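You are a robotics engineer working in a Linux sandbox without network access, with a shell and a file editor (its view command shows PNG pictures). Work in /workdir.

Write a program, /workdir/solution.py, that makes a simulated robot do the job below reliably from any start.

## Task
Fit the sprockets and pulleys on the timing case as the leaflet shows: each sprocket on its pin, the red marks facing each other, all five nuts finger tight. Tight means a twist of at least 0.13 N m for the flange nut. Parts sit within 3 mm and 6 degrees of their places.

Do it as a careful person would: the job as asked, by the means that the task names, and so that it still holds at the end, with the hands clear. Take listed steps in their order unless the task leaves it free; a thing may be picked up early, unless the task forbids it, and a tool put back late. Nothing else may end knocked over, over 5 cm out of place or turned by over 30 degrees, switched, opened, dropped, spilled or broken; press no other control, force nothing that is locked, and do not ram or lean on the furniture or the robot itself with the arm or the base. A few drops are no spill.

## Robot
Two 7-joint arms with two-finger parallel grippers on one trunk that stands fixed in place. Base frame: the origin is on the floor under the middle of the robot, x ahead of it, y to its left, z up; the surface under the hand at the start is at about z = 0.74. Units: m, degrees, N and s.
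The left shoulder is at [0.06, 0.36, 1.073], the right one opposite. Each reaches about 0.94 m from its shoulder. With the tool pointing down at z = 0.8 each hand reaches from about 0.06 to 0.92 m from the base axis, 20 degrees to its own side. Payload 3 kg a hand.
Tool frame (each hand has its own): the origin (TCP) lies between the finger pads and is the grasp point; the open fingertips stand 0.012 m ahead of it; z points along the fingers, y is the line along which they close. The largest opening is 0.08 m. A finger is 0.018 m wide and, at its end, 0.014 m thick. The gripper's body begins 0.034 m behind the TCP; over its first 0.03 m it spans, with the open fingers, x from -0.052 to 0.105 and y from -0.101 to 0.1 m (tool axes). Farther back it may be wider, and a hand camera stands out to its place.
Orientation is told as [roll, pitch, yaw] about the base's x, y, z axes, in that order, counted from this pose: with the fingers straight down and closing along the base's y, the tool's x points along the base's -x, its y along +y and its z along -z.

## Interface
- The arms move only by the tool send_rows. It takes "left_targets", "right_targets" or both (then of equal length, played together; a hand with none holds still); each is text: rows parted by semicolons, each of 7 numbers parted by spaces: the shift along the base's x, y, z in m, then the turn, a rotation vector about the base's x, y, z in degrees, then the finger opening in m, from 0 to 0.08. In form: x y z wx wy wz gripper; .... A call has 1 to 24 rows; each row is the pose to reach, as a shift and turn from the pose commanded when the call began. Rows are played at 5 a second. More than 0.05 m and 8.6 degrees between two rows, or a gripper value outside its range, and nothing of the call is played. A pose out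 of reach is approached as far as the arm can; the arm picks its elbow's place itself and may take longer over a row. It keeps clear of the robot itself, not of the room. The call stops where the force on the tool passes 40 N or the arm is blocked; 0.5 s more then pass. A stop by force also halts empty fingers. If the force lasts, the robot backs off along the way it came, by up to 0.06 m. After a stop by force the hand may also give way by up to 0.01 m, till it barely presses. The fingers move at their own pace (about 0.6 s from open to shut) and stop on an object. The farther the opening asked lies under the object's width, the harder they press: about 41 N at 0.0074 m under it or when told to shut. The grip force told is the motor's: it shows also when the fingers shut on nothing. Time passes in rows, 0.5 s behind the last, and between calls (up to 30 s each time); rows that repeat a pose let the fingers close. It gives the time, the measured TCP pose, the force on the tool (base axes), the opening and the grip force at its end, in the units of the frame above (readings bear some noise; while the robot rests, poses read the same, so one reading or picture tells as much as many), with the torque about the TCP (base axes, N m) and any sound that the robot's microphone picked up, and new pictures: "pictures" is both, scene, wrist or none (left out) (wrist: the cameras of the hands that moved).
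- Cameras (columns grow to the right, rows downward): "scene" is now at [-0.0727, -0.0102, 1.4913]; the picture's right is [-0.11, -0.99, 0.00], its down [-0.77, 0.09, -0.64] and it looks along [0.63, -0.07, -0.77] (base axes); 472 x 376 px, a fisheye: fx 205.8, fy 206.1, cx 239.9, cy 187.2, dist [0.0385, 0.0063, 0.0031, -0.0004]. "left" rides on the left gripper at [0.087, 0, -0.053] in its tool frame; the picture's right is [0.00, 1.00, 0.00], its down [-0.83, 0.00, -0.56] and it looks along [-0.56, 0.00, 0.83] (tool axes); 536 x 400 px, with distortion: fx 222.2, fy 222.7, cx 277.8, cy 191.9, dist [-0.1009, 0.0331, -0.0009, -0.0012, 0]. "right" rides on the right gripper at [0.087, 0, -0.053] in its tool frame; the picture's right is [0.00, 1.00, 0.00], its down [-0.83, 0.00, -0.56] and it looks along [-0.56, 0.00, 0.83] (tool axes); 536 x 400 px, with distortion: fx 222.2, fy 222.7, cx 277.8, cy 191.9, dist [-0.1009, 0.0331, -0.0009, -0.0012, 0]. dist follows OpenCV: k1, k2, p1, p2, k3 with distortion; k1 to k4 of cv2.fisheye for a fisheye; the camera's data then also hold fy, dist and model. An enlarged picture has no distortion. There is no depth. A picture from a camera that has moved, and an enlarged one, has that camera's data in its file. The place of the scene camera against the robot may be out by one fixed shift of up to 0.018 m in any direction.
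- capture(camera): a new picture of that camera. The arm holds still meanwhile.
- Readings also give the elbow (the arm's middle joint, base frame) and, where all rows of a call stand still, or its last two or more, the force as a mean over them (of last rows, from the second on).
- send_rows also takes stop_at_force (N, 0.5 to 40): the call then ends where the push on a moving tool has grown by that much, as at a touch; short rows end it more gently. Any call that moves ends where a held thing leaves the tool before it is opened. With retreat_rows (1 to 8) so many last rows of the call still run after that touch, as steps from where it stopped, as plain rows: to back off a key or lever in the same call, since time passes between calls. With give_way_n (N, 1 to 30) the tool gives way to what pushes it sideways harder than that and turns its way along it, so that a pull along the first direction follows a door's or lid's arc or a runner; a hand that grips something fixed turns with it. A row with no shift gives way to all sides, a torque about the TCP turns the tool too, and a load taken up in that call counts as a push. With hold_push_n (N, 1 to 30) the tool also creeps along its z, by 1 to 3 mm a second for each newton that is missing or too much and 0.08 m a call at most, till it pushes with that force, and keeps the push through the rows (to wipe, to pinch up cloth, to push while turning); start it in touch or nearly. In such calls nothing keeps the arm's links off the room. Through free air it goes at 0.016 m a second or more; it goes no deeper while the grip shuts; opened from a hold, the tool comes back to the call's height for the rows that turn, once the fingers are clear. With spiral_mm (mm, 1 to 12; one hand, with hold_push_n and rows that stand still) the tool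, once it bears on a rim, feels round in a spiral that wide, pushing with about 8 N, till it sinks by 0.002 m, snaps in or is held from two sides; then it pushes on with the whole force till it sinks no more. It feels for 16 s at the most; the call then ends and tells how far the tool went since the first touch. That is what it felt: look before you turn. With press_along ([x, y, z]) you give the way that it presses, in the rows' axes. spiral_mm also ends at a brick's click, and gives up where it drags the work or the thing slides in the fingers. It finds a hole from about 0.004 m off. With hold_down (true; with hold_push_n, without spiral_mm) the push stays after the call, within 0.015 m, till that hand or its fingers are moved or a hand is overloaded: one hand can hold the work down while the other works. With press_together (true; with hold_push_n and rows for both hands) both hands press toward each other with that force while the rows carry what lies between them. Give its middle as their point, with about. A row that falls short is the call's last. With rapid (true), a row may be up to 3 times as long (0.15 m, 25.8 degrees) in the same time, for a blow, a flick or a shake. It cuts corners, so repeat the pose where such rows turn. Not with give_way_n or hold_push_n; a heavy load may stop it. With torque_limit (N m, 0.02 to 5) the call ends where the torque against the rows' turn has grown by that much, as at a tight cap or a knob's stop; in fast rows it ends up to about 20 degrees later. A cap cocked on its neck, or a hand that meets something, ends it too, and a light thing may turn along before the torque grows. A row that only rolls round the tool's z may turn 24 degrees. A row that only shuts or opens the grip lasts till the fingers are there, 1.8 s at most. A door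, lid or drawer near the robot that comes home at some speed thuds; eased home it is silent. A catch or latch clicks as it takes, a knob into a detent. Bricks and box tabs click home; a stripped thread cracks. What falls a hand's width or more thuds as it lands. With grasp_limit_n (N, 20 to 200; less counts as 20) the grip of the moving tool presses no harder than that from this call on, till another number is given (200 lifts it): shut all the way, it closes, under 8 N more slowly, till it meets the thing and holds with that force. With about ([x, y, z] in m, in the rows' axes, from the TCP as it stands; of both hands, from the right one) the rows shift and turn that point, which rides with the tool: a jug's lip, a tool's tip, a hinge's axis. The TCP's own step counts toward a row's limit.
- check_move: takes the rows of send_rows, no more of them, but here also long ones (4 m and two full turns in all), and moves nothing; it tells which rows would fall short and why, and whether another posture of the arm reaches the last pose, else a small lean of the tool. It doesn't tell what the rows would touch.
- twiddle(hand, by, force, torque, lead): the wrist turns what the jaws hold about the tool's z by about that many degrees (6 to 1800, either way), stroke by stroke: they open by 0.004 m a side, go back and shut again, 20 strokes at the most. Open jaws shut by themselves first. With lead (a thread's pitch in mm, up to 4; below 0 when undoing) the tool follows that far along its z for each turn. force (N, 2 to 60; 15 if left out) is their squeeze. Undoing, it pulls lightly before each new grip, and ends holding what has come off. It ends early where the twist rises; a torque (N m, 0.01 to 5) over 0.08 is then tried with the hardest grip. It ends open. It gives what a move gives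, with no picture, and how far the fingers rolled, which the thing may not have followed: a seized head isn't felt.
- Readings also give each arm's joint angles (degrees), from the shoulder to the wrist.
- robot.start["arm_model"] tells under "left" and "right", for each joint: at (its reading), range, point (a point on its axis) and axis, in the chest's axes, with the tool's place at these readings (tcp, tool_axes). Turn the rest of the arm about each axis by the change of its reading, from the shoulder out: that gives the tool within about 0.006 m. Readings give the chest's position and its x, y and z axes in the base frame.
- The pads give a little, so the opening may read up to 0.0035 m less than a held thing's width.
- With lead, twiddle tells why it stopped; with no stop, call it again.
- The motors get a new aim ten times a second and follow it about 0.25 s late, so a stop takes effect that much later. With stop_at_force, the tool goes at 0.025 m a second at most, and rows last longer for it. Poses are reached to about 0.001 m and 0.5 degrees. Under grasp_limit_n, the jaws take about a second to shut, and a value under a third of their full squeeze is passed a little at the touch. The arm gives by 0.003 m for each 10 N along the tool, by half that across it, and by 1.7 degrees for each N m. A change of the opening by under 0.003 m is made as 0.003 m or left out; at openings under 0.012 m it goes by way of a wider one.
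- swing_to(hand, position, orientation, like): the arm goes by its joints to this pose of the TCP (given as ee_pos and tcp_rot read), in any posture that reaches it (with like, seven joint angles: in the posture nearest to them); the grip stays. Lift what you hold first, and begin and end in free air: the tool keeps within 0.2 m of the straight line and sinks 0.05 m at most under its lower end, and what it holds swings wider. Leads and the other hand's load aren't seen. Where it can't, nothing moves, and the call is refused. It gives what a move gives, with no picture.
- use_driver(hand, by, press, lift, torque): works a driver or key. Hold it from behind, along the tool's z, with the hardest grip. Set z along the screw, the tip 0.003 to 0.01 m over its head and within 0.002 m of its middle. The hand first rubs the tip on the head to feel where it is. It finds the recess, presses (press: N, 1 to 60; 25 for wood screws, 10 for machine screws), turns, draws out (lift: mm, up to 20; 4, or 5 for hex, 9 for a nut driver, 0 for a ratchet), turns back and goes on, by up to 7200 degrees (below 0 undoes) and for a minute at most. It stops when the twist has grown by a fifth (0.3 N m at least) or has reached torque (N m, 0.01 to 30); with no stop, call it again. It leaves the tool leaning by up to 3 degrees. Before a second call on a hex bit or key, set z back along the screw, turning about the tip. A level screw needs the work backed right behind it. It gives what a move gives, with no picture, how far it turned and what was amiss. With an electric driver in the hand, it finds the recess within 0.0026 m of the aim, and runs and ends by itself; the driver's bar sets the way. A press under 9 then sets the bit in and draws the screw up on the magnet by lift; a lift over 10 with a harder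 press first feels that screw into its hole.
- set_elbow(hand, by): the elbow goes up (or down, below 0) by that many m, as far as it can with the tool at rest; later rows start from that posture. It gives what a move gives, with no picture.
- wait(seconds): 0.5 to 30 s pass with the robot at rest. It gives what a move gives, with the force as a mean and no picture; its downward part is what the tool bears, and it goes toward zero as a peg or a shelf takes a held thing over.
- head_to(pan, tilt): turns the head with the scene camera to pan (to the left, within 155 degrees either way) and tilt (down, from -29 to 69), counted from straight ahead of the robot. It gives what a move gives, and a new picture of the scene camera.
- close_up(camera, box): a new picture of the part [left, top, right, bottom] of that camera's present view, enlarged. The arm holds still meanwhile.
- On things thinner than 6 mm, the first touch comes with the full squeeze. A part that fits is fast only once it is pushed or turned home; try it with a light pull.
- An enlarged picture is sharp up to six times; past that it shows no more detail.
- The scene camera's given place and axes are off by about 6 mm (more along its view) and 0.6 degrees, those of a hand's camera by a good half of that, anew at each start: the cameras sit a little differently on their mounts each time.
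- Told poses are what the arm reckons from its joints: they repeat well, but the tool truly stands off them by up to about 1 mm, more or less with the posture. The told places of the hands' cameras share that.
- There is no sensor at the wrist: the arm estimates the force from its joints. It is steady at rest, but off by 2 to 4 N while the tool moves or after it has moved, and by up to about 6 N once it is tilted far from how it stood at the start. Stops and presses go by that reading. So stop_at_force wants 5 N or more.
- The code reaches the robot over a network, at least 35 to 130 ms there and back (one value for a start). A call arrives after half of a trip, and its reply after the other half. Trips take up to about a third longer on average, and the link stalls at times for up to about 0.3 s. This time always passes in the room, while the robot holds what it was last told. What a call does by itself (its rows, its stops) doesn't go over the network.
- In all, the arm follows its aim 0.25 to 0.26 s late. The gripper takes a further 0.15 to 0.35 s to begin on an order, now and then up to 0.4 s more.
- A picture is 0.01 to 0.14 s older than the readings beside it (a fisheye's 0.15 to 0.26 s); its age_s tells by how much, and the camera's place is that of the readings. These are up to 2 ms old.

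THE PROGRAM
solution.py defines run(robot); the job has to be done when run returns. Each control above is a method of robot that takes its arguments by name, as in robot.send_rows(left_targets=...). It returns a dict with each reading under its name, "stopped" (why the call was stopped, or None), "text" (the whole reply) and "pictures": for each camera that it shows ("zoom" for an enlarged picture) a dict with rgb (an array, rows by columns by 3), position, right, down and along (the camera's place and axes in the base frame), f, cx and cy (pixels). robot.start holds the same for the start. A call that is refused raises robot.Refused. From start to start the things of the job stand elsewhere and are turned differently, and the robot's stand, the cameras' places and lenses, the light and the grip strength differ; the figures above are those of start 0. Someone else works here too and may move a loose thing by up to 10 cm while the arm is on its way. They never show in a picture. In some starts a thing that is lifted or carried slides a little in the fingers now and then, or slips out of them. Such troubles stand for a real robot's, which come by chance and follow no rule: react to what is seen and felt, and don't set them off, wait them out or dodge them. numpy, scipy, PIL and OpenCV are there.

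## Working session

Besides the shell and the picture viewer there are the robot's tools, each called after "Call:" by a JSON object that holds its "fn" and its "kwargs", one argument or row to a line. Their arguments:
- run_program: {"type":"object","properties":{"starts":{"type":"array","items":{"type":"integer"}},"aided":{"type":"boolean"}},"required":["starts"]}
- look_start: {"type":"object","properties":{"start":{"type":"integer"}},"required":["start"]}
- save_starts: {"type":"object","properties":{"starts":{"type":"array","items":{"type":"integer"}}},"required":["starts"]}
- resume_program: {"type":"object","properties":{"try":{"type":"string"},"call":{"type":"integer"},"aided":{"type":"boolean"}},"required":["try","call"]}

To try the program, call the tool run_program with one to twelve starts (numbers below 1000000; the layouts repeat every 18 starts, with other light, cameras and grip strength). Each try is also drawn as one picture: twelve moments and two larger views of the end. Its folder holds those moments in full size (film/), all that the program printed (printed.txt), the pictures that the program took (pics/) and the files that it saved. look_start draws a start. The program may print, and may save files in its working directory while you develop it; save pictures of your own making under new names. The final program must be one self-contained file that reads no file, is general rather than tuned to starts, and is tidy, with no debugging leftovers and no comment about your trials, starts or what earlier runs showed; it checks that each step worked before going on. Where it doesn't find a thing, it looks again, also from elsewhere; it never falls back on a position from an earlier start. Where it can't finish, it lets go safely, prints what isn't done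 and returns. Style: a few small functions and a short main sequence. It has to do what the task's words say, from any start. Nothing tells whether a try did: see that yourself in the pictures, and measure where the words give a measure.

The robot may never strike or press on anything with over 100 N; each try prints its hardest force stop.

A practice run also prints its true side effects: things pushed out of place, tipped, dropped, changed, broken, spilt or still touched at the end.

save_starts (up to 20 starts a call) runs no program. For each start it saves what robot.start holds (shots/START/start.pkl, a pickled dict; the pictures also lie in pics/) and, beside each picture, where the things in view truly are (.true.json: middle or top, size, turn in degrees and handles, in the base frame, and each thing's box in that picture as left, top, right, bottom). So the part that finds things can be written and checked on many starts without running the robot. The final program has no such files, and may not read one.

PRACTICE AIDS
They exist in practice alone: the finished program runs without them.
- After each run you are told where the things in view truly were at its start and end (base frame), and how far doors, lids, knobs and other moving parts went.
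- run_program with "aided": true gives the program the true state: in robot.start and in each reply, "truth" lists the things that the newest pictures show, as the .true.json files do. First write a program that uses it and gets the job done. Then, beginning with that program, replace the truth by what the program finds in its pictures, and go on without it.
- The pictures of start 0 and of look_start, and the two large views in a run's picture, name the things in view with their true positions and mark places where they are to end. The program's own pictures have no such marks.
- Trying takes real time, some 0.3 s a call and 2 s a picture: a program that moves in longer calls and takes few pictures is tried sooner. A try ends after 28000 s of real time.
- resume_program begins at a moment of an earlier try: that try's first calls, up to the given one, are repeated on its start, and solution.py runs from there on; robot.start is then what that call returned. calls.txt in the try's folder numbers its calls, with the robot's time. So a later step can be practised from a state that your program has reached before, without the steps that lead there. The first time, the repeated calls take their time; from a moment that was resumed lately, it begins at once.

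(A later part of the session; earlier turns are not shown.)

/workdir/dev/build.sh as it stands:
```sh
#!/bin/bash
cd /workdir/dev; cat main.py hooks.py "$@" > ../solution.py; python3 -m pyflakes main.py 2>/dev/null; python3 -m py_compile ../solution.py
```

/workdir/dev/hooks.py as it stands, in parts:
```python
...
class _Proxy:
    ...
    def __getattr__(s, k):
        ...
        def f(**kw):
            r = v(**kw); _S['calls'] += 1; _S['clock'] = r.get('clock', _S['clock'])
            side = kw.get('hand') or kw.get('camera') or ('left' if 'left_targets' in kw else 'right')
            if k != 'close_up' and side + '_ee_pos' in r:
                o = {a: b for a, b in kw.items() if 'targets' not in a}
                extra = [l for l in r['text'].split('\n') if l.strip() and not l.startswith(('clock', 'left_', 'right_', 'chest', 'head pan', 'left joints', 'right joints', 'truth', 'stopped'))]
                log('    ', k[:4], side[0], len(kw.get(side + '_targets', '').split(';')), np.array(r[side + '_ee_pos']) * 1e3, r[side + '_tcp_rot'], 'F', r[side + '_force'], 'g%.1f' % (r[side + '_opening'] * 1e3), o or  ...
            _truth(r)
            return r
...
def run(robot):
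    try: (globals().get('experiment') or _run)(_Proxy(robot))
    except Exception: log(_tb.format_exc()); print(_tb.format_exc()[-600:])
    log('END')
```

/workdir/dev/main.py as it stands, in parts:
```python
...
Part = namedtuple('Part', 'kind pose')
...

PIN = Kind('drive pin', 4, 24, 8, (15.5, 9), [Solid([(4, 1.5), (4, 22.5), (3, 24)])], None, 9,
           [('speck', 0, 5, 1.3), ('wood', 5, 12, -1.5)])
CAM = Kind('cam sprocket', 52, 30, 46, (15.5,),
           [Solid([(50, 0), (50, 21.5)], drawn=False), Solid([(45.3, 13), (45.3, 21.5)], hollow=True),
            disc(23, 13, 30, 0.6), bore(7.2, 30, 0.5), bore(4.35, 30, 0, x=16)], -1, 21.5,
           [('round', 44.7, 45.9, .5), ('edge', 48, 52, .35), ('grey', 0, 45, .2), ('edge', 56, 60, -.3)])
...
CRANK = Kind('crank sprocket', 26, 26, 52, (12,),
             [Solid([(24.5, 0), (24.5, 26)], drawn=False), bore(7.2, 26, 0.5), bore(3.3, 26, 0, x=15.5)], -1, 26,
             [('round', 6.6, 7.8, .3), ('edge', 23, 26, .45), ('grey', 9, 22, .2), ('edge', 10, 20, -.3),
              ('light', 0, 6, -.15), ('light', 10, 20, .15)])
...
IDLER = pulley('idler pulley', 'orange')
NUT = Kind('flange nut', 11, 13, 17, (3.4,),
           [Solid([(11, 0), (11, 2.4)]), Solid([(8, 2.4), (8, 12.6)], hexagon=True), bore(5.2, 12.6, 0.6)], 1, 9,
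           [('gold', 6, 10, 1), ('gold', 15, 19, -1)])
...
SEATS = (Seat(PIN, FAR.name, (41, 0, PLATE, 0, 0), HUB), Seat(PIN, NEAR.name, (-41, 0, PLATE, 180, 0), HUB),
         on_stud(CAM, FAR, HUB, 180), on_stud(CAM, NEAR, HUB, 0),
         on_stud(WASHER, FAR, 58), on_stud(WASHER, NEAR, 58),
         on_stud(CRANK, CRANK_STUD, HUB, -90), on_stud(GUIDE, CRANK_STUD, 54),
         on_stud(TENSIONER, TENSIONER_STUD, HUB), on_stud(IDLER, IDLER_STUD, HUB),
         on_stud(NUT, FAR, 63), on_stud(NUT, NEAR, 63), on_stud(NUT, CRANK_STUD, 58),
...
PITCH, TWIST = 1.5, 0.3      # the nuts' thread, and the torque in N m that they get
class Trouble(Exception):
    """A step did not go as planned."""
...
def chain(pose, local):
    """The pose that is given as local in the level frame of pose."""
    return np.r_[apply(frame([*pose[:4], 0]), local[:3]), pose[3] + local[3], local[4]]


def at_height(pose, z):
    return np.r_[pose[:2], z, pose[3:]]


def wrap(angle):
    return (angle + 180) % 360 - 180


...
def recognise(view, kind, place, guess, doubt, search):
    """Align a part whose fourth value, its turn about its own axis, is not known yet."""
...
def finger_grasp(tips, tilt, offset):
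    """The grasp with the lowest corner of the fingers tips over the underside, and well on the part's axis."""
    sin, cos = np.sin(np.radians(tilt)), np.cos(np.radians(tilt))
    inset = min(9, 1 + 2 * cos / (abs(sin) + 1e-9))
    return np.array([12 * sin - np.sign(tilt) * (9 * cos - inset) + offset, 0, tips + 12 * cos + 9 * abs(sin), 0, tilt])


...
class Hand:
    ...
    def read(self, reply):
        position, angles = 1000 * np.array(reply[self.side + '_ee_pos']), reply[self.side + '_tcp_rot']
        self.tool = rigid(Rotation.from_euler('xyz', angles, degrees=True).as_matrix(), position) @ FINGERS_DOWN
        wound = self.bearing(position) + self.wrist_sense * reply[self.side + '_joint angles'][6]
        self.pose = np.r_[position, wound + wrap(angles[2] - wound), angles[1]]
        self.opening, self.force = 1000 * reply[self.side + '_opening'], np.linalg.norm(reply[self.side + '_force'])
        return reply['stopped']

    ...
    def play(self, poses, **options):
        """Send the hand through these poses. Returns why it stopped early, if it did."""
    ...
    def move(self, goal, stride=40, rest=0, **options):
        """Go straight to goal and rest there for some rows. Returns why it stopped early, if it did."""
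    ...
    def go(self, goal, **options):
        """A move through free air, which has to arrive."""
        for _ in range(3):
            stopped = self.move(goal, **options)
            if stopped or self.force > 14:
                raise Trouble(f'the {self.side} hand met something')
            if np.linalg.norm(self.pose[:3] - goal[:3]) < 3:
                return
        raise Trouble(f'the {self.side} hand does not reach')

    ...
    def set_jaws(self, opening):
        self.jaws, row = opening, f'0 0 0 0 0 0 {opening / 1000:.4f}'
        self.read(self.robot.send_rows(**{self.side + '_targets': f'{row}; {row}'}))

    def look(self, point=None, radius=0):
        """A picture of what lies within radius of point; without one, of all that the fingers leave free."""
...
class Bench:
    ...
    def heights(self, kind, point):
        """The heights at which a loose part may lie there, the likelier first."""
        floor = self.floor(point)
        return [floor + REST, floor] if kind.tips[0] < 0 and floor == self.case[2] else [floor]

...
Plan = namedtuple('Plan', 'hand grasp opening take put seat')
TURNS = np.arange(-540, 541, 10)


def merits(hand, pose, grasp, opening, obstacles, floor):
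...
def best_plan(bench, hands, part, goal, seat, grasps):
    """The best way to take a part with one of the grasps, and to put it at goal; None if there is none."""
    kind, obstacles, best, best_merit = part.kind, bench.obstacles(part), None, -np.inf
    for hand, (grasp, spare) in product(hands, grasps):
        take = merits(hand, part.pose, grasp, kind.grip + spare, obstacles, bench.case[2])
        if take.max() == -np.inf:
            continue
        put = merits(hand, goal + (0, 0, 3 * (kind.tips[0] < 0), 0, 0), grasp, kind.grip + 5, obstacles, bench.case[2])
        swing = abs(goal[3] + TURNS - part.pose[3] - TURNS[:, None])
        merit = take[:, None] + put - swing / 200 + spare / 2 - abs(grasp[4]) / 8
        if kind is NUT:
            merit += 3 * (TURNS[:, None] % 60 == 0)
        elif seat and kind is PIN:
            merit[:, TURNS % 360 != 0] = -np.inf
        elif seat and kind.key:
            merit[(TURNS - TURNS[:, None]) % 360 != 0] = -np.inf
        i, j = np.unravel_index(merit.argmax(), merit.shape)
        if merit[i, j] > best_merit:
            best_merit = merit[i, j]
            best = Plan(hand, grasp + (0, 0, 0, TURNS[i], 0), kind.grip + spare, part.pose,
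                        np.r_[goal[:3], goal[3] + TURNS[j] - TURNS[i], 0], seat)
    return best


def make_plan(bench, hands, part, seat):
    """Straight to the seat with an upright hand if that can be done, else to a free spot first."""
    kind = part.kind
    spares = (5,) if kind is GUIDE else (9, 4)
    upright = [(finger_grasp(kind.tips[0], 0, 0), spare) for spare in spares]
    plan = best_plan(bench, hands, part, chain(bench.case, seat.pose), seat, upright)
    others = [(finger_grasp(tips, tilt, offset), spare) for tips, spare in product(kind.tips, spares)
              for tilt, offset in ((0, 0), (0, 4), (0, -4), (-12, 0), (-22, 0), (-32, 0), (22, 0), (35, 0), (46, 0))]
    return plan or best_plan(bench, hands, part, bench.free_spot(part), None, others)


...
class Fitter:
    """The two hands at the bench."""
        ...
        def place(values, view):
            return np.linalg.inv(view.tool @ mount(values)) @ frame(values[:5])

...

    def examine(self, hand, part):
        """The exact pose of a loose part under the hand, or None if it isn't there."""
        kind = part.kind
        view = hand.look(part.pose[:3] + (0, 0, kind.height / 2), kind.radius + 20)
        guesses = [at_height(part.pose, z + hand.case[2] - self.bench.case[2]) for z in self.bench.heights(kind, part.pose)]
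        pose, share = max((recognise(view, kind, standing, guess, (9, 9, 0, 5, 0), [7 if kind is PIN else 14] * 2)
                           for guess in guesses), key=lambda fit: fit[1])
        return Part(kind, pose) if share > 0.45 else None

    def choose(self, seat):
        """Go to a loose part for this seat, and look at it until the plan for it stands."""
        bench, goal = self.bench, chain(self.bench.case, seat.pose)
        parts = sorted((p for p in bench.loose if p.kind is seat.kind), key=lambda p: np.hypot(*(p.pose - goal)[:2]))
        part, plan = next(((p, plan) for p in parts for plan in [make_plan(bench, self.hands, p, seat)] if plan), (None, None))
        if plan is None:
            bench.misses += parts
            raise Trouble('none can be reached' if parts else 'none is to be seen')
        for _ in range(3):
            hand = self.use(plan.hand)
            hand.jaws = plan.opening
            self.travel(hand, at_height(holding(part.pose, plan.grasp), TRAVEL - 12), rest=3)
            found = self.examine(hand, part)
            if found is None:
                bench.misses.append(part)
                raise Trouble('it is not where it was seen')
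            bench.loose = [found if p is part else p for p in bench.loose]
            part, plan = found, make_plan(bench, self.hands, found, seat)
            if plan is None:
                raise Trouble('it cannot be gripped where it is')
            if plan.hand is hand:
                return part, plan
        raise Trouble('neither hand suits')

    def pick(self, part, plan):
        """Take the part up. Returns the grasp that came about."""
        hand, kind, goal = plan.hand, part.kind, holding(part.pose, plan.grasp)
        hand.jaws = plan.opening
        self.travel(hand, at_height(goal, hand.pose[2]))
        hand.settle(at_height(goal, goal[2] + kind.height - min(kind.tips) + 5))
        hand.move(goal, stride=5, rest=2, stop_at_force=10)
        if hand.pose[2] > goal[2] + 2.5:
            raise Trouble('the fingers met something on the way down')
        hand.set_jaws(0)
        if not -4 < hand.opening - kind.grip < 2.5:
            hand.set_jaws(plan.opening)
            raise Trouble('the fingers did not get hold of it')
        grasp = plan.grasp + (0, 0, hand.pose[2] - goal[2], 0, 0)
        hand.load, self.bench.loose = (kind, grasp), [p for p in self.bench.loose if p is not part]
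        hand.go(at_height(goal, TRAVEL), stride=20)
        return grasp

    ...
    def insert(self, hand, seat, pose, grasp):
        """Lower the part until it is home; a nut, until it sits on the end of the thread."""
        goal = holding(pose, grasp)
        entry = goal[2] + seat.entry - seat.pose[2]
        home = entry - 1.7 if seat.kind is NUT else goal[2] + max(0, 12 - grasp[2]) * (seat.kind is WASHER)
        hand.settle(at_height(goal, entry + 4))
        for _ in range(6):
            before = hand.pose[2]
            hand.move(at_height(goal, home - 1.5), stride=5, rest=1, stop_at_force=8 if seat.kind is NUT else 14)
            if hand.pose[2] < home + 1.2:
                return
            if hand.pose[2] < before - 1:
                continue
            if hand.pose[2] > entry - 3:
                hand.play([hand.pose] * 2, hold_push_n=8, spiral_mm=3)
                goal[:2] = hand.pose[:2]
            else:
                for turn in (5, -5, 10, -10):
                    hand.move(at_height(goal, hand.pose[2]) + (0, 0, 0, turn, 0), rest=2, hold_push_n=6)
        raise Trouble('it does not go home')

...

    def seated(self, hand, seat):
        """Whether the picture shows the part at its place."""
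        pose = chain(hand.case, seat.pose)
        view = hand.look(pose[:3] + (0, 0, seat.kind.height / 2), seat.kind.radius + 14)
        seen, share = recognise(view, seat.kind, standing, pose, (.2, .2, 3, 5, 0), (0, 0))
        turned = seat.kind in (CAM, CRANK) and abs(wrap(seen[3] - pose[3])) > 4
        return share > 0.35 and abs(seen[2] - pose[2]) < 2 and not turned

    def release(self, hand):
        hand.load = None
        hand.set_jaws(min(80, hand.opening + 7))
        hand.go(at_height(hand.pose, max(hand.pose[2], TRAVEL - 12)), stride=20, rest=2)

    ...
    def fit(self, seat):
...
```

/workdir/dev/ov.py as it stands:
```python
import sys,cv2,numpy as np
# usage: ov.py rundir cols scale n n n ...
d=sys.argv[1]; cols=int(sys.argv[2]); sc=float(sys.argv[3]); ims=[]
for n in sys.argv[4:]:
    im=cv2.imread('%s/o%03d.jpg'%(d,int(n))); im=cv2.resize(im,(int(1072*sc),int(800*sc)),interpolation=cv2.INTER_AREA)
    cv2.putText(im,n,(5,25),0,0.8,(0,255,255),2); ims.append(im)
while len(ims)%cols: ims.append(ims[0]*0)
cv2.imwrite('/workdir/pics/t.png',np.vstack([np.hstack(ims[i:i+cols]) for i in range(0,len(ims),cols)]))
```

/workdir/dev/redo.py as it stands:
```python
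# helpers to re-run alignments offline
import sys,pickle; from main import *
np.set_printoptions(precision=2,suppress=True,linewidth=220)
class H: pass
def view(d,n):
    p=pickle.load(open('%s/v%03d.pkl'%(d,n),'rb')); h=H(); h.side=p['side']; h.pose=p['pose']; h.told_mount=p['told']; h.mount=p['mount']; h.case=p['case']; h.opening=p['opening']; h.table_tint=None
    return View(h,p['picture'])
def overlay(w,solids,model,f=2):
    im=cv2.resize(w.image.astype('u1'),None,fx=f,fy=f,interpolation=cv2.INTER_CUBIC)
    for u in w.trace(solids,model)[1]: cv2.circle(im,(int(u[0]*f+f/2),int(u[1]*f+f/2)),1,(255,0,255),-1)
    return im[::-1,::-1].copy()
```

```bash
cd /workdir; sed -i "s/'truth', 'stopped'))/'truth', 'stopped', 'stops so far'))/" dev/hooks.py; sed -n '/align v080/,/align v085/p' runs/015_start0/log.txt | sed "s/\['stops so far[^]']*'\]//; s/'stops so far[^]']*',//" | grep -v "standing\|CHOOSE" | cut -c1-330
```

```text
  532.6   727 c343    align v080 in_hand 3 [-0.97  0.42 15.26 59.12  0.12] d [-0.97  0.42 -0.42 -0.88  0.12] share 0.55
  534.1   729 c344       send r 4 [766.4  11.7 831.7] [0.2, 0.2, 28.8] F [-0.4, -1.1, -0.6] g18.7   
  534.1   729 c344        truth flange nut [766.  12. 823.] -149.0 tilt 1
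  535.3   731 c345       send r 3 [766.5  12.6 827.1] [0.2, 0.1, 28.8] F [-1.6, -0.4, 5.9] g16.3 {'stop_at_force': 8}  
  535.3   731 c345        truth flange nut [767.  13. 818.] -122.0 tilt 0
  550.7   755 c346       twid r 1 [766.6  12.6 826.7] [0.2, 0.4, 29.1] F [-2.6, -1.1, 0.5] g26.5 {'hand': 'right', 'by': 120, 'lead': 1.5, 'torque': 0.3}  [ 'fingers rolled: 120.0', 'strokes: 3']
  551.9   756 c347       send r 2 [766.6  12.6 826.7] [0.2, 0.4, 29.1] F [-2.1, -0.9, 0.5] g33.7   
  553.2   758 c348       send r 4 [766.6  12.6 860.1] [0.2, 0.4, 29.1] F [-2.8, 0.2, -0.1] g33.7   
  553.2   758 c348  CARRY flange nut->far cam True
  554.6   759 c349       send r 1 [766.1  13.3 872.2] [0.0, 0.2, 29.1] F [-2.0, 1.9, 1.2] g25.5   
  557.8   763 c350       send r 13 [ 634.5 -345.2  860.3] [-0.1, -0.2, 0.2] F [-3.8, -0.4, 0.2] g25.5   
  558.9   765 c352       send r 1 [ 633.8 -345.   872.4] [-0.1, -0.3, 0.2] F [-1.3, 0.4, -0.3] g25.5   
  560.0   767 c353       send r 3 [ 637.8 -346.9  860.2] [-0.2, -0.2, -15.1] F [-2.1, -0.6, 2.1] g25.5   
  561.8   768 c354       send r 6 [ 638.2 -346.8  769.8] [-0.2, -0.2, -14.9] F [-3.2, -1.5, 2.1] g25.5   
  563.1   770 c355       send r 4 [ 638.1 -347.8  769.9] [-0.2, -0.2, -14.9] F [-2.8, -1.0, 2.8] g25.5   
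  564.6   771 c356       send r 5 [ 638.1 -347.2  755.4] [-0.2, -0.2, -14.9] F [-1.7, -0.2, 3.1] g25.5 {'stop_at_force': 10}  
  565.8   773 c357       send r 2 [ 638.  -347.2  755.3] [-0.2, -0.2, -14.9] F [-1.7, 0.1, 3.4] g18.7   
  565.8   773 c357        truth flange nut [ 637. -347.  747.] -135.0 tilt 0
  567.5   776 c358       send r 6 [ 638.4 -347.   872. ] [-0.2, -0.1, -14.9] F [-1.7, -0.3, 0.2] g18.7   
  567.5   776 c358        truth flange nut [ 638. -347.  863.] -135.0 tilt 0
  570.3   780 c359       send r 11 [653.   12.3 872.2] [0.2, -0.3, 29.7] F [-1.7, -0.8, 0.0] g18.7   
  570.3   780 c359        truth flange nut [652.  12. 863.] -90.0 tilt 0
  570.3   781 c360    align v082 in_hand 3 [ -0.13   0.27  15.33 -59.78  -0.1 ] d [-0.13  0.27 -0.24  0.22 -0.1 ] share 0.51
  572.0   784 c361       send r 5 [653.1  12.  832.1] [0.1, -0.4, 30.2] F [-3.1, 1.0, 1.0] g18.7   
  572.0   784 c361        truth flange nut [652.  12. 823.] -90.0 tilt 0
  573.1   785 c362       send r 3 [652.8  12.8 827.6] [0.2, -0.4, 30.2] F [-4.0, 1.8, 3.8] g18.4 {'stop_at_force': 8}  
  573.1   785 c362        truth flange nut [653.  13. 818.] -83.0 tilt 0
  574.1   787 c363       send r 2 [652.8  12.8 827.6] [0.2, -0.4, 30.2] F [-4.2, 1.9, 3.9] g18.4 {'stop_at_force': 8}  
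  578.3   795 c364       send r 2 [652.8  12.8 827.6] [0.1, -0.7, 29.6] F [-3.7, 1.5, 0.6] g18.4 {'hold_push_n': 8, 'spiral_mm': 3} STOP stopped in row 2 (right hand): it sank and bears again, or is held from two sides ['the right tool went since the first touch: [0.0, 0.0, 0.0]', 'stops so far: 2, the hardest at 40 N']
  579.3   796 c365       send r 2 [652.9  12.8 827.6] [0.0, -0.1, 30.1] F [-5.8, -0.1, 6.2] g18.4 {'stop_at_force': 8}  
  583.2   803 c366       send r 2 [652.8  12.8 827.6] [0.0, -0.3, 30.1] F [-3.7, 2.0, 0.3] g18.4 {'hold_push_n': 8, 'spiral_mm': 3} STOP stopped in row 2 (right hand): it sank and bears again, or is held from two sides ['the right tool went since the first touch: [0.0, 0.0, 0.0]', 'stops so far: 2, the hardest at 40 N']
  584.1   805 c367       send r 2 [652.8  12.8 827.6] [0.0, -0.3, 30.1] F [-6.0, 0.8, 6.4] g18.4 {'stop_at_force': 8}  
  588.1   812 c368       send r 2 [652.8  12.8 827.5] [0.0, -0.7, 30.1] F [-3.6, 1.8, 0.2] g18.4 {'hold_push_n': 8, 'spiral_mm': 3} STOP stopped in row 2 (right hand): it sank and bears again, or is held from two sides ['the right tool went since the first touch: [-0.0001, 0.0, 0.0]', 'stops so far: 2, the hardest at 40 N']
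  589.0   814 c369       send r 2 [652.8  12.8 827.5] [0.1, -0.4, 30.1] F [-6.2, 0.4, 6.2] g18.4 {'stop_at_force': 8}  
  596.5   826 c370       twid r 1 [652.9  12.9 824.3] [0.0, 0.1, -89.7] F [-2.2, -0.8, 0.9] g30.6 {'hand': 'right', 'by': 120, 'lead': 1.5, 'torque': 0.3}  [ 'fingers rolled: 120.0', 'strokes: 2']
  597.8   827 c371       send r 2 [652.9  12.9 824.3] [0.0, 0.1, -89.7] F [-2.4, -0.9, 0.9] g37.4   
  599.2   828 c372       send r 4 [653.1  13.  860.3] [0.0, 0.1, -89.7] F [-2.2, -1.0, -0.2] g37.4   
  599.2   828 c372  CARRY flange nut->near cam True
  600.5   830 c373       send r 1 [653.2  12.7 871.9] [0.0, 0.1, -89.7] F [-1.1, -0.4, -0.2] g26.5   
  604.1   833 c374       send r 15 [ 839.1 -381.1  859.8] [0.0, 0.2, -0.1] F [-2.9, 0.5, -0.4] g26.5   
  605.1   835 c376       send r 1 [ 838.6 -381.2  870.9] [0.0, 0.2, -0.2] F [-2.6, -1.4, -0.5] g26.5   
  606.5   837 c377       send r 4 [ 844.3 -383.5  860. ] [-0.2, 0.0, 29.5] F [-1.3, -1.5, 0.0] g26.5   
  608.2   839 c378       send r 6 [ 844.  -383.7  769.3] [-0.2, 0.0, 29.2] F [-2.2, 1.1, 0.9] g26.5   
  609.6   840 c379       send r 4 [ 844.1 -383.7  769.4] [-0.2, 0.0, 29.2] F [-2.2, 0.9, 1.0] g26.5   
  610.9   841 c380       send r 4 [ 844.2 -382.5  770.3] [-0.2, 0.0, 29.2] F [-1.8, 0.8, 0.9] g26.5   
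  612.7   843 c381       send r 6 [ 843.5 -383.1  755.1] [-0.2, 0.0, 29.2] F [-1.3, -0.6, 0.2] g26.5 {'stop_at_force': 10}  
  614.0   845 c382       send r 2 [ 843.4 -383.1  755. ] [-0.2, 0.0, 29.2] F [-1.4, -0.5, 0.2] g18.7   
  614.0   845 c382        truth flange nut [ 843. -383.  747.] 30.0 tilt 0
  615.8   848 c383       send r 6 [ 843.7 -383.   871.3] [-0.1, 0.1, 29.2] F [-2.6, 0.6, 1.2] g18.7   
  615.8   848 c383        truth flange nut [ 844. -383.  863.] 30.0 tilt 0
  617.9   852 c384       send r 8 [ 709.3 -212.7  871.9] [0.0, -0.1, 10.1] F [-2.3, -1.6, 0.0] g18.7   
  617.9   852 c384        truth flange nut [ 709. -213.  864.] 11.0 tilt 0
  617.9   852 c385    align v084 in_hand 3 [ -0.95   0.26  14.91 -60.74   0.31] d [-0.95  0.26 -0.37 -0.74  0.31] share 0.52
  619.6   855 c386       send r 5 [ 708.8 -212.7  826.7] [-0.1, 0.0, 9.1] F [-2.1, 1.3, 2.3] g18.7   
  619.6   855 c386        truth flange nut [ 708. -213.  818.] 10.0 tilt 0
  620.8   858 c387       send r 3 [ 708.3 -212.2  821.9] [-0.2, 0.0, 9.1] F [-1.8, -0.5, 2.0] g18.0 {'stop_at_force': 8} STOP stopped in row 3 (right hand): touch 
  620.8   858 c387        truth flange nut [ 710. -212.  813.] 24.0 tilt 0
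  628.2   872 c388       twid r 1 [ 709.6 -210.1  821.5] [0.1, -0.4, -110.9] F [-2.9, -0.1, 0.0] g29.6 {'hand': 'right', 'by': 120, 'lead': 1.5, 'torque': 0.3}  [ 'fingers rolled: 120.0', 'strokes: 2']
  629.6   873 c389       send r 2 [ 709.6 -210.1  821.5] [0.1, -0.4, -110.9] F [-2.8, -0.1, 0.0] g36.7   
  630.9   875 c390       send r 4 [ 709.2 -209.6  860.4] [0.1, -0.4, -110.9] F [-2.6, 1.7, -2.3] g36.7   
  630.9   875 c390  CARRY flange nut->crank True
  632.3   876 c391       send r 1 [ 709.1 -209.4  871.7] [0.0, 0.1, -110.9] F [-2.8, 0.0, -1.3] g25.5   
  636.4   880 c392       send r 18 [ 643.1 -430.2  859.7] [-0.1, 0.3, -0.1] F [-0.3, 0.3, 1.4] g25.5   
```

```bash
cd /workdir; python3 dev/ov.py runs/015_start0 4 0.45 32 37 38 43 44 49 50 51 61 71 74 75 79 80 82 84
```

```text
(no output)
```

View /workdir/pics/t.png

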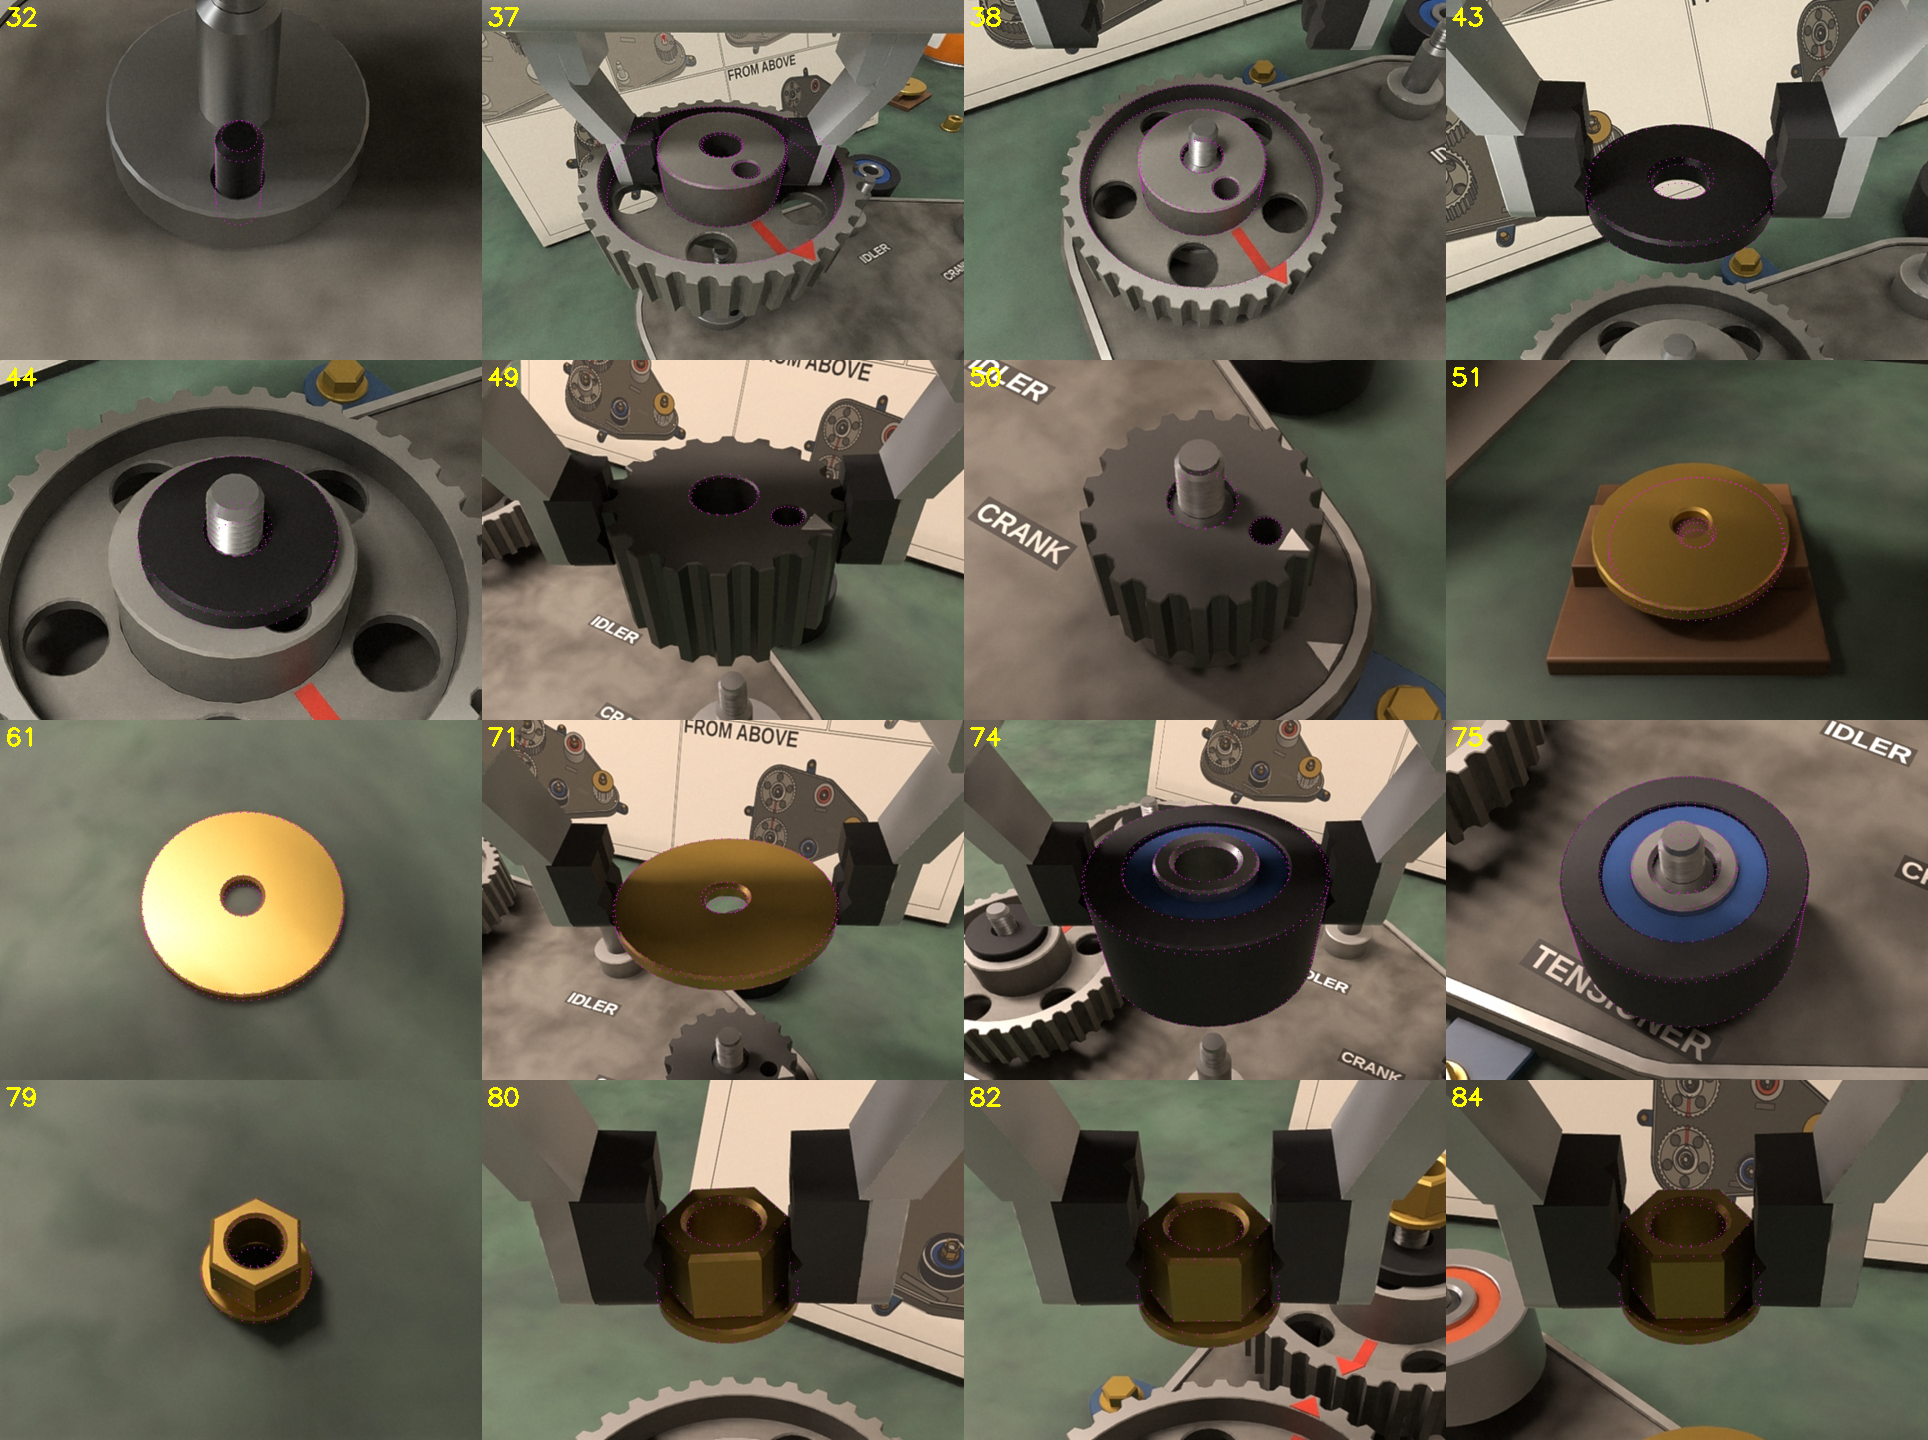

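```bash
cd /workdir; f(){ sed "s/\['stops so far[^']*'\]//; s/'stops so far[^']*',//" | cut -c1-250; }; sed -n '/align v060 standing 2 \[ 946/,/CARRY belt/p' runs/015_start0/log.txt | f;  sed -n '/align v070 standing 2 \[465/,/CARRY belt/p' runs/015_start0/log.txt | f; sed -n '/CHOOSE sprocket washer->far/,/CARRY spr/p' runs/015_start0/log.txt | f
```

```text
  379.1   516 c239    align v060 standing 2 [ 946.38 -397.05  739.73    0.      0.  ] d [13.06  2.85  0.    0.    0.  ] share 0.22
  379.1   516 c239  CHOOSE belt guide->crank [ 936.16 -398.67  753.73    0.05    0.  ] right grasp [ -2.93   0.    13.95  10.   -32.  ] open 61 put [465.     0.   740.53  30.     0.  ] direct False
  380.3   517 c240       send r 1 [ 930.1 -399.3  871.8] [0.3, -32.1, 10.0] F [1.2, 0.6, -1.6] g60.5   
  381.2   518 c241       send r 1 [ 933.  -399.1  860.3] [0.3, -32.1, 10.0] F [-0.6, -0.6, 0.4] g60.5   
  383.0   520 c242       send r 6 [ 933.2 -399.2  778. ] [0.3, -32.1, 10.0] F [-1.0, -0.4, 1.1] g60.5   
  384.4   522 c243       send r 5 [ 933.1 -399.5  769.3] [0.3, -32.1, 10.0] F [-0.8, -0.3, 3.7] g60.5 {'stop_at_force': 10} STOP stopped in row 5 (right hand): touch 
  386.3   525 c244       send r 2 [ 933.1 -399.6  769.4] [0.2, -32.1, 10.1] F [-0.4, 0.1, 2.8] g54.7   
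  386.3   525 c244        truth belt guide [ 936. -399.  756.] -80.0 tilt 0
  386.3   525 c244        truth guide rest [ 936. -399.  747.] -80.0 tilt 0
  388.0   530 c245       send r 6 [ 933.2 -399.3  871.6] [0.2, -32.0, 10.1] F [-0.9, -1.5, 0.7] g54.7   
  388.0   530 c245        truth belt guide [ 936. -399.  858.] -80.0 tilt 0
  391.8   537 c246       send r 16 [462.5  -1.6 871.8] [-0.2, -31.9, 40.0] F [0.6, -0.8, 1.5] g54.7   
  391.8   537 c246        truth belt guide [465.   0. 858.] -50.0 tilt 0
  393.3   540 c247       send r 5 [463.2  -1.8 770.4] [-0.2, -31.9, 40.0] F [-0.4, 0.2, 2.8] g54.7   
  393.3   540 c247        truth belt guide [465.  -1. 757.] -50.0 tilt 0
  395.1   543 c248       send r 6 [462.9  -1.9 755.1] [0.0, -31.9, 39.9] F [-1.0, 0.3, 4.8] g54.7 {'stop_at_force': 6}  
  395.1   543 c248        truth belt guide [465.   0. 742.] -50.0 tilt 0
  396.2   544 c249       send r 2 [463.1  -2.3 755.1] [0.0, -32.0, 39.8] F [-0.7, -1.0, 3.7] g61.9   
  398.4   547 c250       send r 8 [463.2  -2.4 859.6] [0.0, -31.9, 39.9] F [-0.6, -0.7, -0.1] g61.9   
  398.4   547 c250  CARRY belt guide->crank False
  451.1   610 c286    align v070 standing 2 [465.94  -1.39 739.73  -0.11   0.  ] d [ 4.68 -5.78  0.   -0.11  0.  ] share 0.70
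  451.1   610 c286  CHOOSE belt guide->crank [465.94  -1.39 739.73  -0.11   0.  ] right grasp [ 0.  0. 11. 40.  0.] open 61 put [ 710.2  -212.42  794.53  -20.03    0.  ] direct True
  452.2   611 c287       send r 1 [460.9   4.7 874. ] [0.0, -0.1, 39.8] F [-1.5, -0.7, -0.3] g60.9   
  452.9   612 c288       send r 1 [465.8  -1.1 862.9] [0.0, -0.1, 39.8] F [-2.8, 0.7, 0.3] g60.9   
  454.7   613 c289       send r 6 [466.   -1.2 762.3] [0.0, -0.1, 39.8] F [-2.9, -0.1, 0.4] g60.9   
  456.2   615 c290       send r 5 [465.5  -1.5 752.4] [0.0, -0.1, 39.8] F [-2.7, -1.3, 3.4] g60.9 {'stop_at_force': 10}  
  457.9   617 c291       send r 2 [465.8  -1.1 752.4] [0.0, 0.0, 39.8] F [-0.5, -0.9, 4.2] g54.7   
  459.6   620 c292       send r 6 [465.2  -1.4 872.5] [0.0, 0.0, 39.8] F [-0.7, 1.1, -1.5] g55.1   
  459.6   620 c292        truth belt guide [466.  -1. 863.] -49.0 tilt 0
  462.4   624 c293       send r 11 [ 710.5 -213.4  872.5] [0.1, 0.1, 19.7] F [-2.1, -0.5, -0.3] g55.1   
  462.4   624 c293        truth belt guide [ 711. -213.  862.] -70.0 tilt 0
  462.4   625 c294    align v071 in_hand 2 [-0.93  0.47 12.2  40.    0.02] d [-0.93  0.47 -0.48  0.    0.02] share 0.84
  464.0   628 c295       send r 5 [ 708.3 -213.4  824.5] [0.1, 0.1, 19.7] F [-2.0, -0.3, -1.4] g55.1   
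  464.0   628 c295        truth belt guide [ 709. -213.  815.] -70.0 tilt 0
  465.4   630 c296       send r 4 [ 709.1 -212.7  824.5] [0.1, 0.1, 19.7] F [-1.3, -1.1, -0.3] g55.1   
  465.4   630 c296        truth belt guide [ 710. -213.  814.] -70.0 tilt 0
  467.1   633 c297       send r 6 [ 709.6 -212.8  806.1] [0.1, 0.2, 19.7] F [-3.6, -0.9, 3.8] g55.1 {'stop_at_force': 14}  
  467.1   633 c297        truth belt guide [ 710. -213.  796.] -70.0 tilt 0
  468.4   636 c298       send r 2 [ 709.2 -212.8  804.7] [0.1, 0.2, 19.7] F [-2.1, -1.0, 0.7] g61.9   
  470.0   638 c299       send r 5 [ 709.4 -213.   860.3] [0.1, 0.2, 19.7] F [-1.7, -0.4, 0.4] g61.9   
  470.0   639 c300    align v072 standing 2 [ 709.99 -213.07  794.65   -2.22    0.  ] d [ 0.04  0.01  0.93 -2.12  0.  ] share 0.77
  470.0   639 c300  CARRY belt guide->crank True
  258.1   357 c159  CHOOSE sprocket washer->far cam [722.7  283.07 755.33   0.01   0.  ] left grasp [  0.   0.  11. -50.   0.] open 45 put [767.31  12.55 798.53  19.97   0.  ] direct True
  259.2   358 c160       send l 1 [722.1 281.8 871.7] [0.1, -0.2, -50.2] F [1.6, -0.1, -0.9] g44.5   
  259.9   359 c161       send l 1 [722.4 283.3 860. ] [0.1, -0.1, -50.2] F [0.3, 0.2, -0.1] g44.5   
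  261.7   361 c162       send l 6 [722.7 283.  777.7] [0.1, -0.2, -50.2] F [1.9, -1.1, 0.7] g44.5   
  263.2   362 c163       send l 5 [722.8 283.2 766.1] [0.1, -0.1, -50.2] F [2.6, -0.6, 2.1] g44.5 {'stop_at_force': 10}  
  265.1   367 c164       send l 2 [722.9 283.3 766.2] [0.1, -0.1, -49.9] F [2.3, -0.6, 2.7] g34.0   
  265.1   367 c164        truth sprocket washer [722. 284. 757.] -91.0 tilt 1
  266.8   370 c165       send l 6 [722.1 282.9 871.8] [0.1, -0.1, -49.9] F [0.3, -0.1, -2.1] g34.0   
  266.8   370 c165        truth sprocket washer [721. 284. 862.] -91.0 tilt 1
  269.2   374 c166       send l 9 [766.6  13.1 871.8] [0.2, -0.1, -30.1] F [2.2, -0.6, 0.5] g34.0   
  269.2   374 c166        truth sprocket washer [766.  14. 862.] -71.0 tilt 1
  269.2   375 c167    align v043 in_hand 2 [  0.59  -0.85  11.12 -50.     0.66] d [ 0.59 -0.85  0.24  0.    0.66] share 0.72
  270.9   377 c168       send l 5 [766.9  12.5 829.2] [0.1, -0.1, -30.1] F [1.8, -1.3, -1.7] g34.0   
  270.9   377 c168        truth sprocket washer [766.  13. 820.] -71.0 tilt 1
  272.2   378 c169       send l 4 [766.9  12.5 829.3] [0.1, -0.1, -30.1] F [1.9, -1.3, -1.4] g34.0   
  273.5   380 c170       send l 4 [766.9  12.5 829.2] [0.2, -0.1, -30.1] F [1.8, -1.3, -1.6] g34.0   
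  275.1   382 c171       send l 5 [767.5  11.8 810.6] [0.1, -0.1, -30.1] F [1.4, -0.4, 1.7] g34.0 {'stop_at_force': 14}  
  275.1   382 c171        truth sprocket washer [767.  13. 801.] -71.0 tilt 1
  276.4   385 c172       send l 2 [767.6  11.8 810.5] [0.0, -0.1, -30.1] F [1.2, 0.0, 2.3] g41.1   
  276.4   385 c172        truth sprocket washer [767.  12. 800.] -71.0 tilt 0
  278.0   387 c173       send l 5 [767.9  11.4 860. ] [0.1, -0.1, -30.1] F [1.7, 0.1, -1.3] g41.1   
  278.0   389 c174    align v044 standing 2 [767.17  13.   800.04   1.9    0.  ] d [-0.12 -0.28  0.72  1.86  0.  ] share 0.72
  278.0   389 c174  CARRY sprocket washer->far cam True
```

```bash
cd /workdir; python3 - <<'EOF'
s=open('dev/main.py').read()
def rep(a,b,n=1):
    global s
    assert s.count(a)>=1,a
    s=s.replace(a,b)
rep("(15.5, 9), [Solid","(13.5, 9), [Solid")
rep("17, (3.4,),","17, (4.5,),")
rep("merit += 3 * (TURNS[:, None] % 60 == 0)","merit += 4 * (TURNS[:, None] % 60 == 30)")
rep("upright = [(finger_grasp(kind.tips[0], 0, 0), spare) for spare in spares]","upright = [(finger_grasp(kind.tips[0], 0, -3 * (kind is PIN)), spare) for spare in spares]")
rep("((0, 0), (0, 4), (0, -4), (-12, 0), (-22, 0), (-32, 0), (22, 0), (35, 0), (46, 0))]","AWKWARD_GRASPS]")
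rep("TURNS = np.arange(-540, 541, 10)\n","TURNS = np.arange(-540, 541, 10)\nAWKWARD_GRASPS = ((0, 0), (0, 4), (0, -4), (-12, 0), (-22, 0), (-30, 0), (-36, 0), (-36, -4), (22, 0), (35, 0), (46, 0))\n")
rep('''raise Trouble(f'the {self.side} hand met something')''','''raise Trouble(f'the {self.side} hand was stopped: {stopped or "it bears on something"}')''')
old=s[s.index("    def examine(self, hand, part):"):s.index("    def choose(self, seat):")]
new='''    def examine(self, hand, kind, guesses, search):
        """The exact pose of a part that is near one of the guesses, or None if it isn't there."""
        view = hand.look(guesses[0][:3] + (0, 0, kind.height / 2), kind.radius + 20)
        pose, share = max((recognise(view, kind, standing, guess, (9, 9, 0, 5, 0), (search, search))
                           for guess in guesses), key=lambda fit: fit[1])
        return pose if share > 0.42 else None

'''
rep(old,new)
rep('''            found = self.examine(hand, part)
            if found is None:
''','''            guesses = [at_height(part.pose, z + hand.case[2] - bench.case[2]) for z in bench.heights(part.kind, part.pose)]
            found = Part(part.kind, self.examine(hand, part.kind, guesses, 7 if part.kind is PIN else 14))
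            if found.pose is None:
''')
old=s[s.index("        hand.move(goal, stride=5, rest=2, stop_at_force=10)"):s.index("        grasp = plan.grasp + (0, 0, hand.pose[2]")]
new='''        seen = self.examine(hand, kind, [part.pose], 2)
        if seen is None or np.hypot(*(seen - part.pose)[:2]) > 2.5:
            raise Trouble('it has been moved')
        hand.move(goal, stride=5, rest=2, stop_at_force=10)
        if hand.pose[2] > goal[2] + 3:
            raise Trouble('the fingers met something on the way down')
        if hand.pose[2] > goal[2] + 0.6:
            hand.move(at_height(goal, hand.pose[2] + 0.2), rest=1)
        if hand.set_jaws(0) or not -4 < hand.opening - kind.grip < 2.5:
            raise Trouble('the fingers did not get hold of it')
'''
rep(old,new)
rep("        self.read(self.robot.send_rows(**{self.side + '_targets': f'{row}; {row}'}))","        return self.read(self.robot.send_rows(**{self.side + '_targets': f'{row}; {row}'}))")
rep('''            if hand.pose[2] < home + 1.2:
                return
''','''            if seat.kind is NUT:
                hand.play([hand.pose] * 2, hold_push_n=8, spiral_mm=3)
                if abs(hand.pose[2] - home) > 3.5:
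                    break
                return
            if hand.pose[2] < home + 1.7:
                return
''')
rep("home = entry - 1.7 if seat.kind is NUT","home = entry - 1.3 if seat.kind is NUT")
rep("hand.move(at_height(goal, home - 1.5), stride=5","hand.move(at_height(goal, home - 2), stride=5")
old=s[s.index("    def seated(self, hand, seat):"):s.index("    def release(self, hand):")]
new='''    def inspect(self, hand, seat):
        """The pose of the part on this seat, home or not; None if there is none."""
        pose = chain(hand.case, seat.pose)
        view = hand.look(pose[:3] + (0, 0, seat.kind.height / 2), seat.kind.radius + 16)
        seen, share = max((recognise(view, seat.kind, standing, pose + (0, 0, up, 0, 0), (.4, .4, 2, 5, 0), (0, 0))
                           for up in range(0, 13, 4)), key=lambda fit: fit[1])
        return seen if share > 0.42 else None

    def seated(self, hand, seat):
        """Whether the picture shows the part at its place."""
        pose, seen = chain(hand.case, seat.pose), self.inspect(hand, seat)
        if seen is None or abs(seen[2] - pose[2]) > 2.5:
            return False
        return seat.kind not in (CAM, CRANK) or abs(wrap(seen[3] - pose[3])) < 5

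'''
rep(old,new)
open('dev/main.py','w').write(s)
EOF
cat > dev/t1.py <<'EOF'
from redo import *
d='../runs/015_start0'
import time
for n,k in ((32,0),(32,2),(35,1),(35,3),(38,2),(38,4),(41,5),(44,4),(44,10),(47,11),(50,6),(50,7),(72,7),(72,12),(75,8),(75,13),(78,14),(14,0),(15,2),(15,6),(15,8)):
    v=view(d,n); seat=SEATS[k]; c=v.hand.case if v.hand.case is not None else np.array([710.29,13.23,741.33,0,0]); pose=chain(c,seat.pose); t=time.time()
    r=[recognise(v, seat.kind, standing, pose + (0, 0, up, 0, 0), (.4, .4, 2, 5, 0), (0, 0)) for up in range(0, 13, 4)]
    print(n,seat.kind.name,[('%.1f'%(a[2]-pose[2]),'%.2f'%b) for a,b in r],'%.1f'%(time.time()-t))
EOF
cd dev; python3 t1.py
```

```text
32 drive pin [('0.7', '0.62'), ('3.0', '0.40'), ('9.2', '0.48'), ('12.2', '0.38')] 0.1
32 cam sprocket [('-2.0', '0.10'), ('3.2', '0.09'), ('8.0', '0.09'), ('11.3', '0.06')] 0.6
35 drive pin [('1.5', '0.65'), ('1.9', '0.62'), ('9.4', '0.45'), ('10.7', '0.44')] 0.2
35 cam sprocket [('-1.4', '0.08'), ('3.7', '0.08'), ('8.0', '0.09'), ('11.6', '0.07')] 0.6
38 cam sprocket [('-0.5', '0.85'), ('-0.4', '0.86'), ('8.2', '0.37'), ('12.8', '0.23')] 0.6
38 sprocket washer [('0.5', '0.21'), ('5.2', '0.17'), ('8.8', '0.14'), ('12.8', '0.26')] 0.2
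41 sprocket washer [('0.3', '0.21'), ('5.4', '0.21'), ('8.8', '0.22'), ('12.6', '0.26')] 0.2
44 sprocket washer [('0.6', '0.74'), ('2.6', '0.28'), ('7.0', '0.20'), ('13.2', '0.17')] 0.2
44 flange nut [('0.3', '0.14'), ('5.0', '0.10'), ('8.7', '0.08'), ('12.1', '0.11')] 0.5
47 flange nut [('-0.3', '0.19'), ('3.9', '0.11'), ('8.0', '0.10'), ('11.3', '0.13')] 0.4
50 crank sprocket [('0.9', '0.79'), ('3.6', '0.62'), ('7.9', '0.16'), ('11.2', '0.10')] 0.4
50 belt guide [('-0.5', '0.14'), ('4.2', '0.11'), ('8.2', '0.07'), ('12.4', '0.08')] 0.2
72 belt guide [('0.7', '0.78'), ('1.6', '0.46'), ('7.1', '0.13'), ('12.6', '0.10')] 0.2
72 flange nut [('-0.7', '0.10'), ('5.8', '0.05'), ('9.4', '0.13'), ('10.8', '0.08')] 0.4
75 tensioner pulley [('0.8', '0.80'), ('1.1', '0.81'), ('7.3', '0.18'), ('11.8', '0.17')] 0.2
75 flange nut [('0.8', '0.22'), ('2.4', '0.17'), ('7.4', '0.07'), ('9.9', '0.13')] 0.5
78 flange nut [('-1.1', '0.31'), ('3.6', '0.18'), ('9.7', '0.15'), ('10.0', '0.17')] 0.5
14 drive pin [('0.1', '0.13'), ('3.9', '0.12'), ('7.2', '0.10'), ('12.4', '0.17')] 0.1
15 cam sprocket [('0.0', '0.00'), ('4.0', '0.00'), ('8.0', '0.00'), ('12.0', '0.00')] 0.3
15 crank sprocket [('0.0', '0.00'), ('4.0', '0.00'), ('8.0', '0.00'), ('12.0', '0.00')] 0.2
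15 tensioner pulley [('0.1', '0.16'), ('4.5', '0.19'), ('8.1', '0.19'), ('11.8', '0.16')] 0.2
```

```bash
cd /workdir; cat > dev/short.py <<'EOF'


_tighten = Fitter.tighten
def _short(self, hand):
    if len(self.bench.fitted) == 14: return _tighten(self, hand)
    hand.read(self.robot.twiddle(hand=hand.side, by=60, lead=PITCH, torque=TWIST))
    hand.aim, hand.jaws = hand.tool, hand.opening
Fitter.tighten = _short
_seated = Fitter.seated
Fitter.seated = lambda s, h, seat: _seated(s, h, seat) or seat.kind is NUT
_S['troubles'] = 0
_lg = Fitter.let_go
def _let_go(s):
    _S['troubles'] += 1
    if _S['troubles'] > 4: raise SystemExit
    _lg(s)
Fitter.let_go = _let_go
EOF
sed -i 's/    except Exception: log(_tb.format_exc()); print(_tb.format_exc()\[-600:\])/    except SystemExit: log("GAVE UP")\n    except Exception: log(_tb.format_exc()); print(_tb.format_exc()[-300:])/' dev/hooks.py
dev/build.sh short.py
```

```text
(no output)
```

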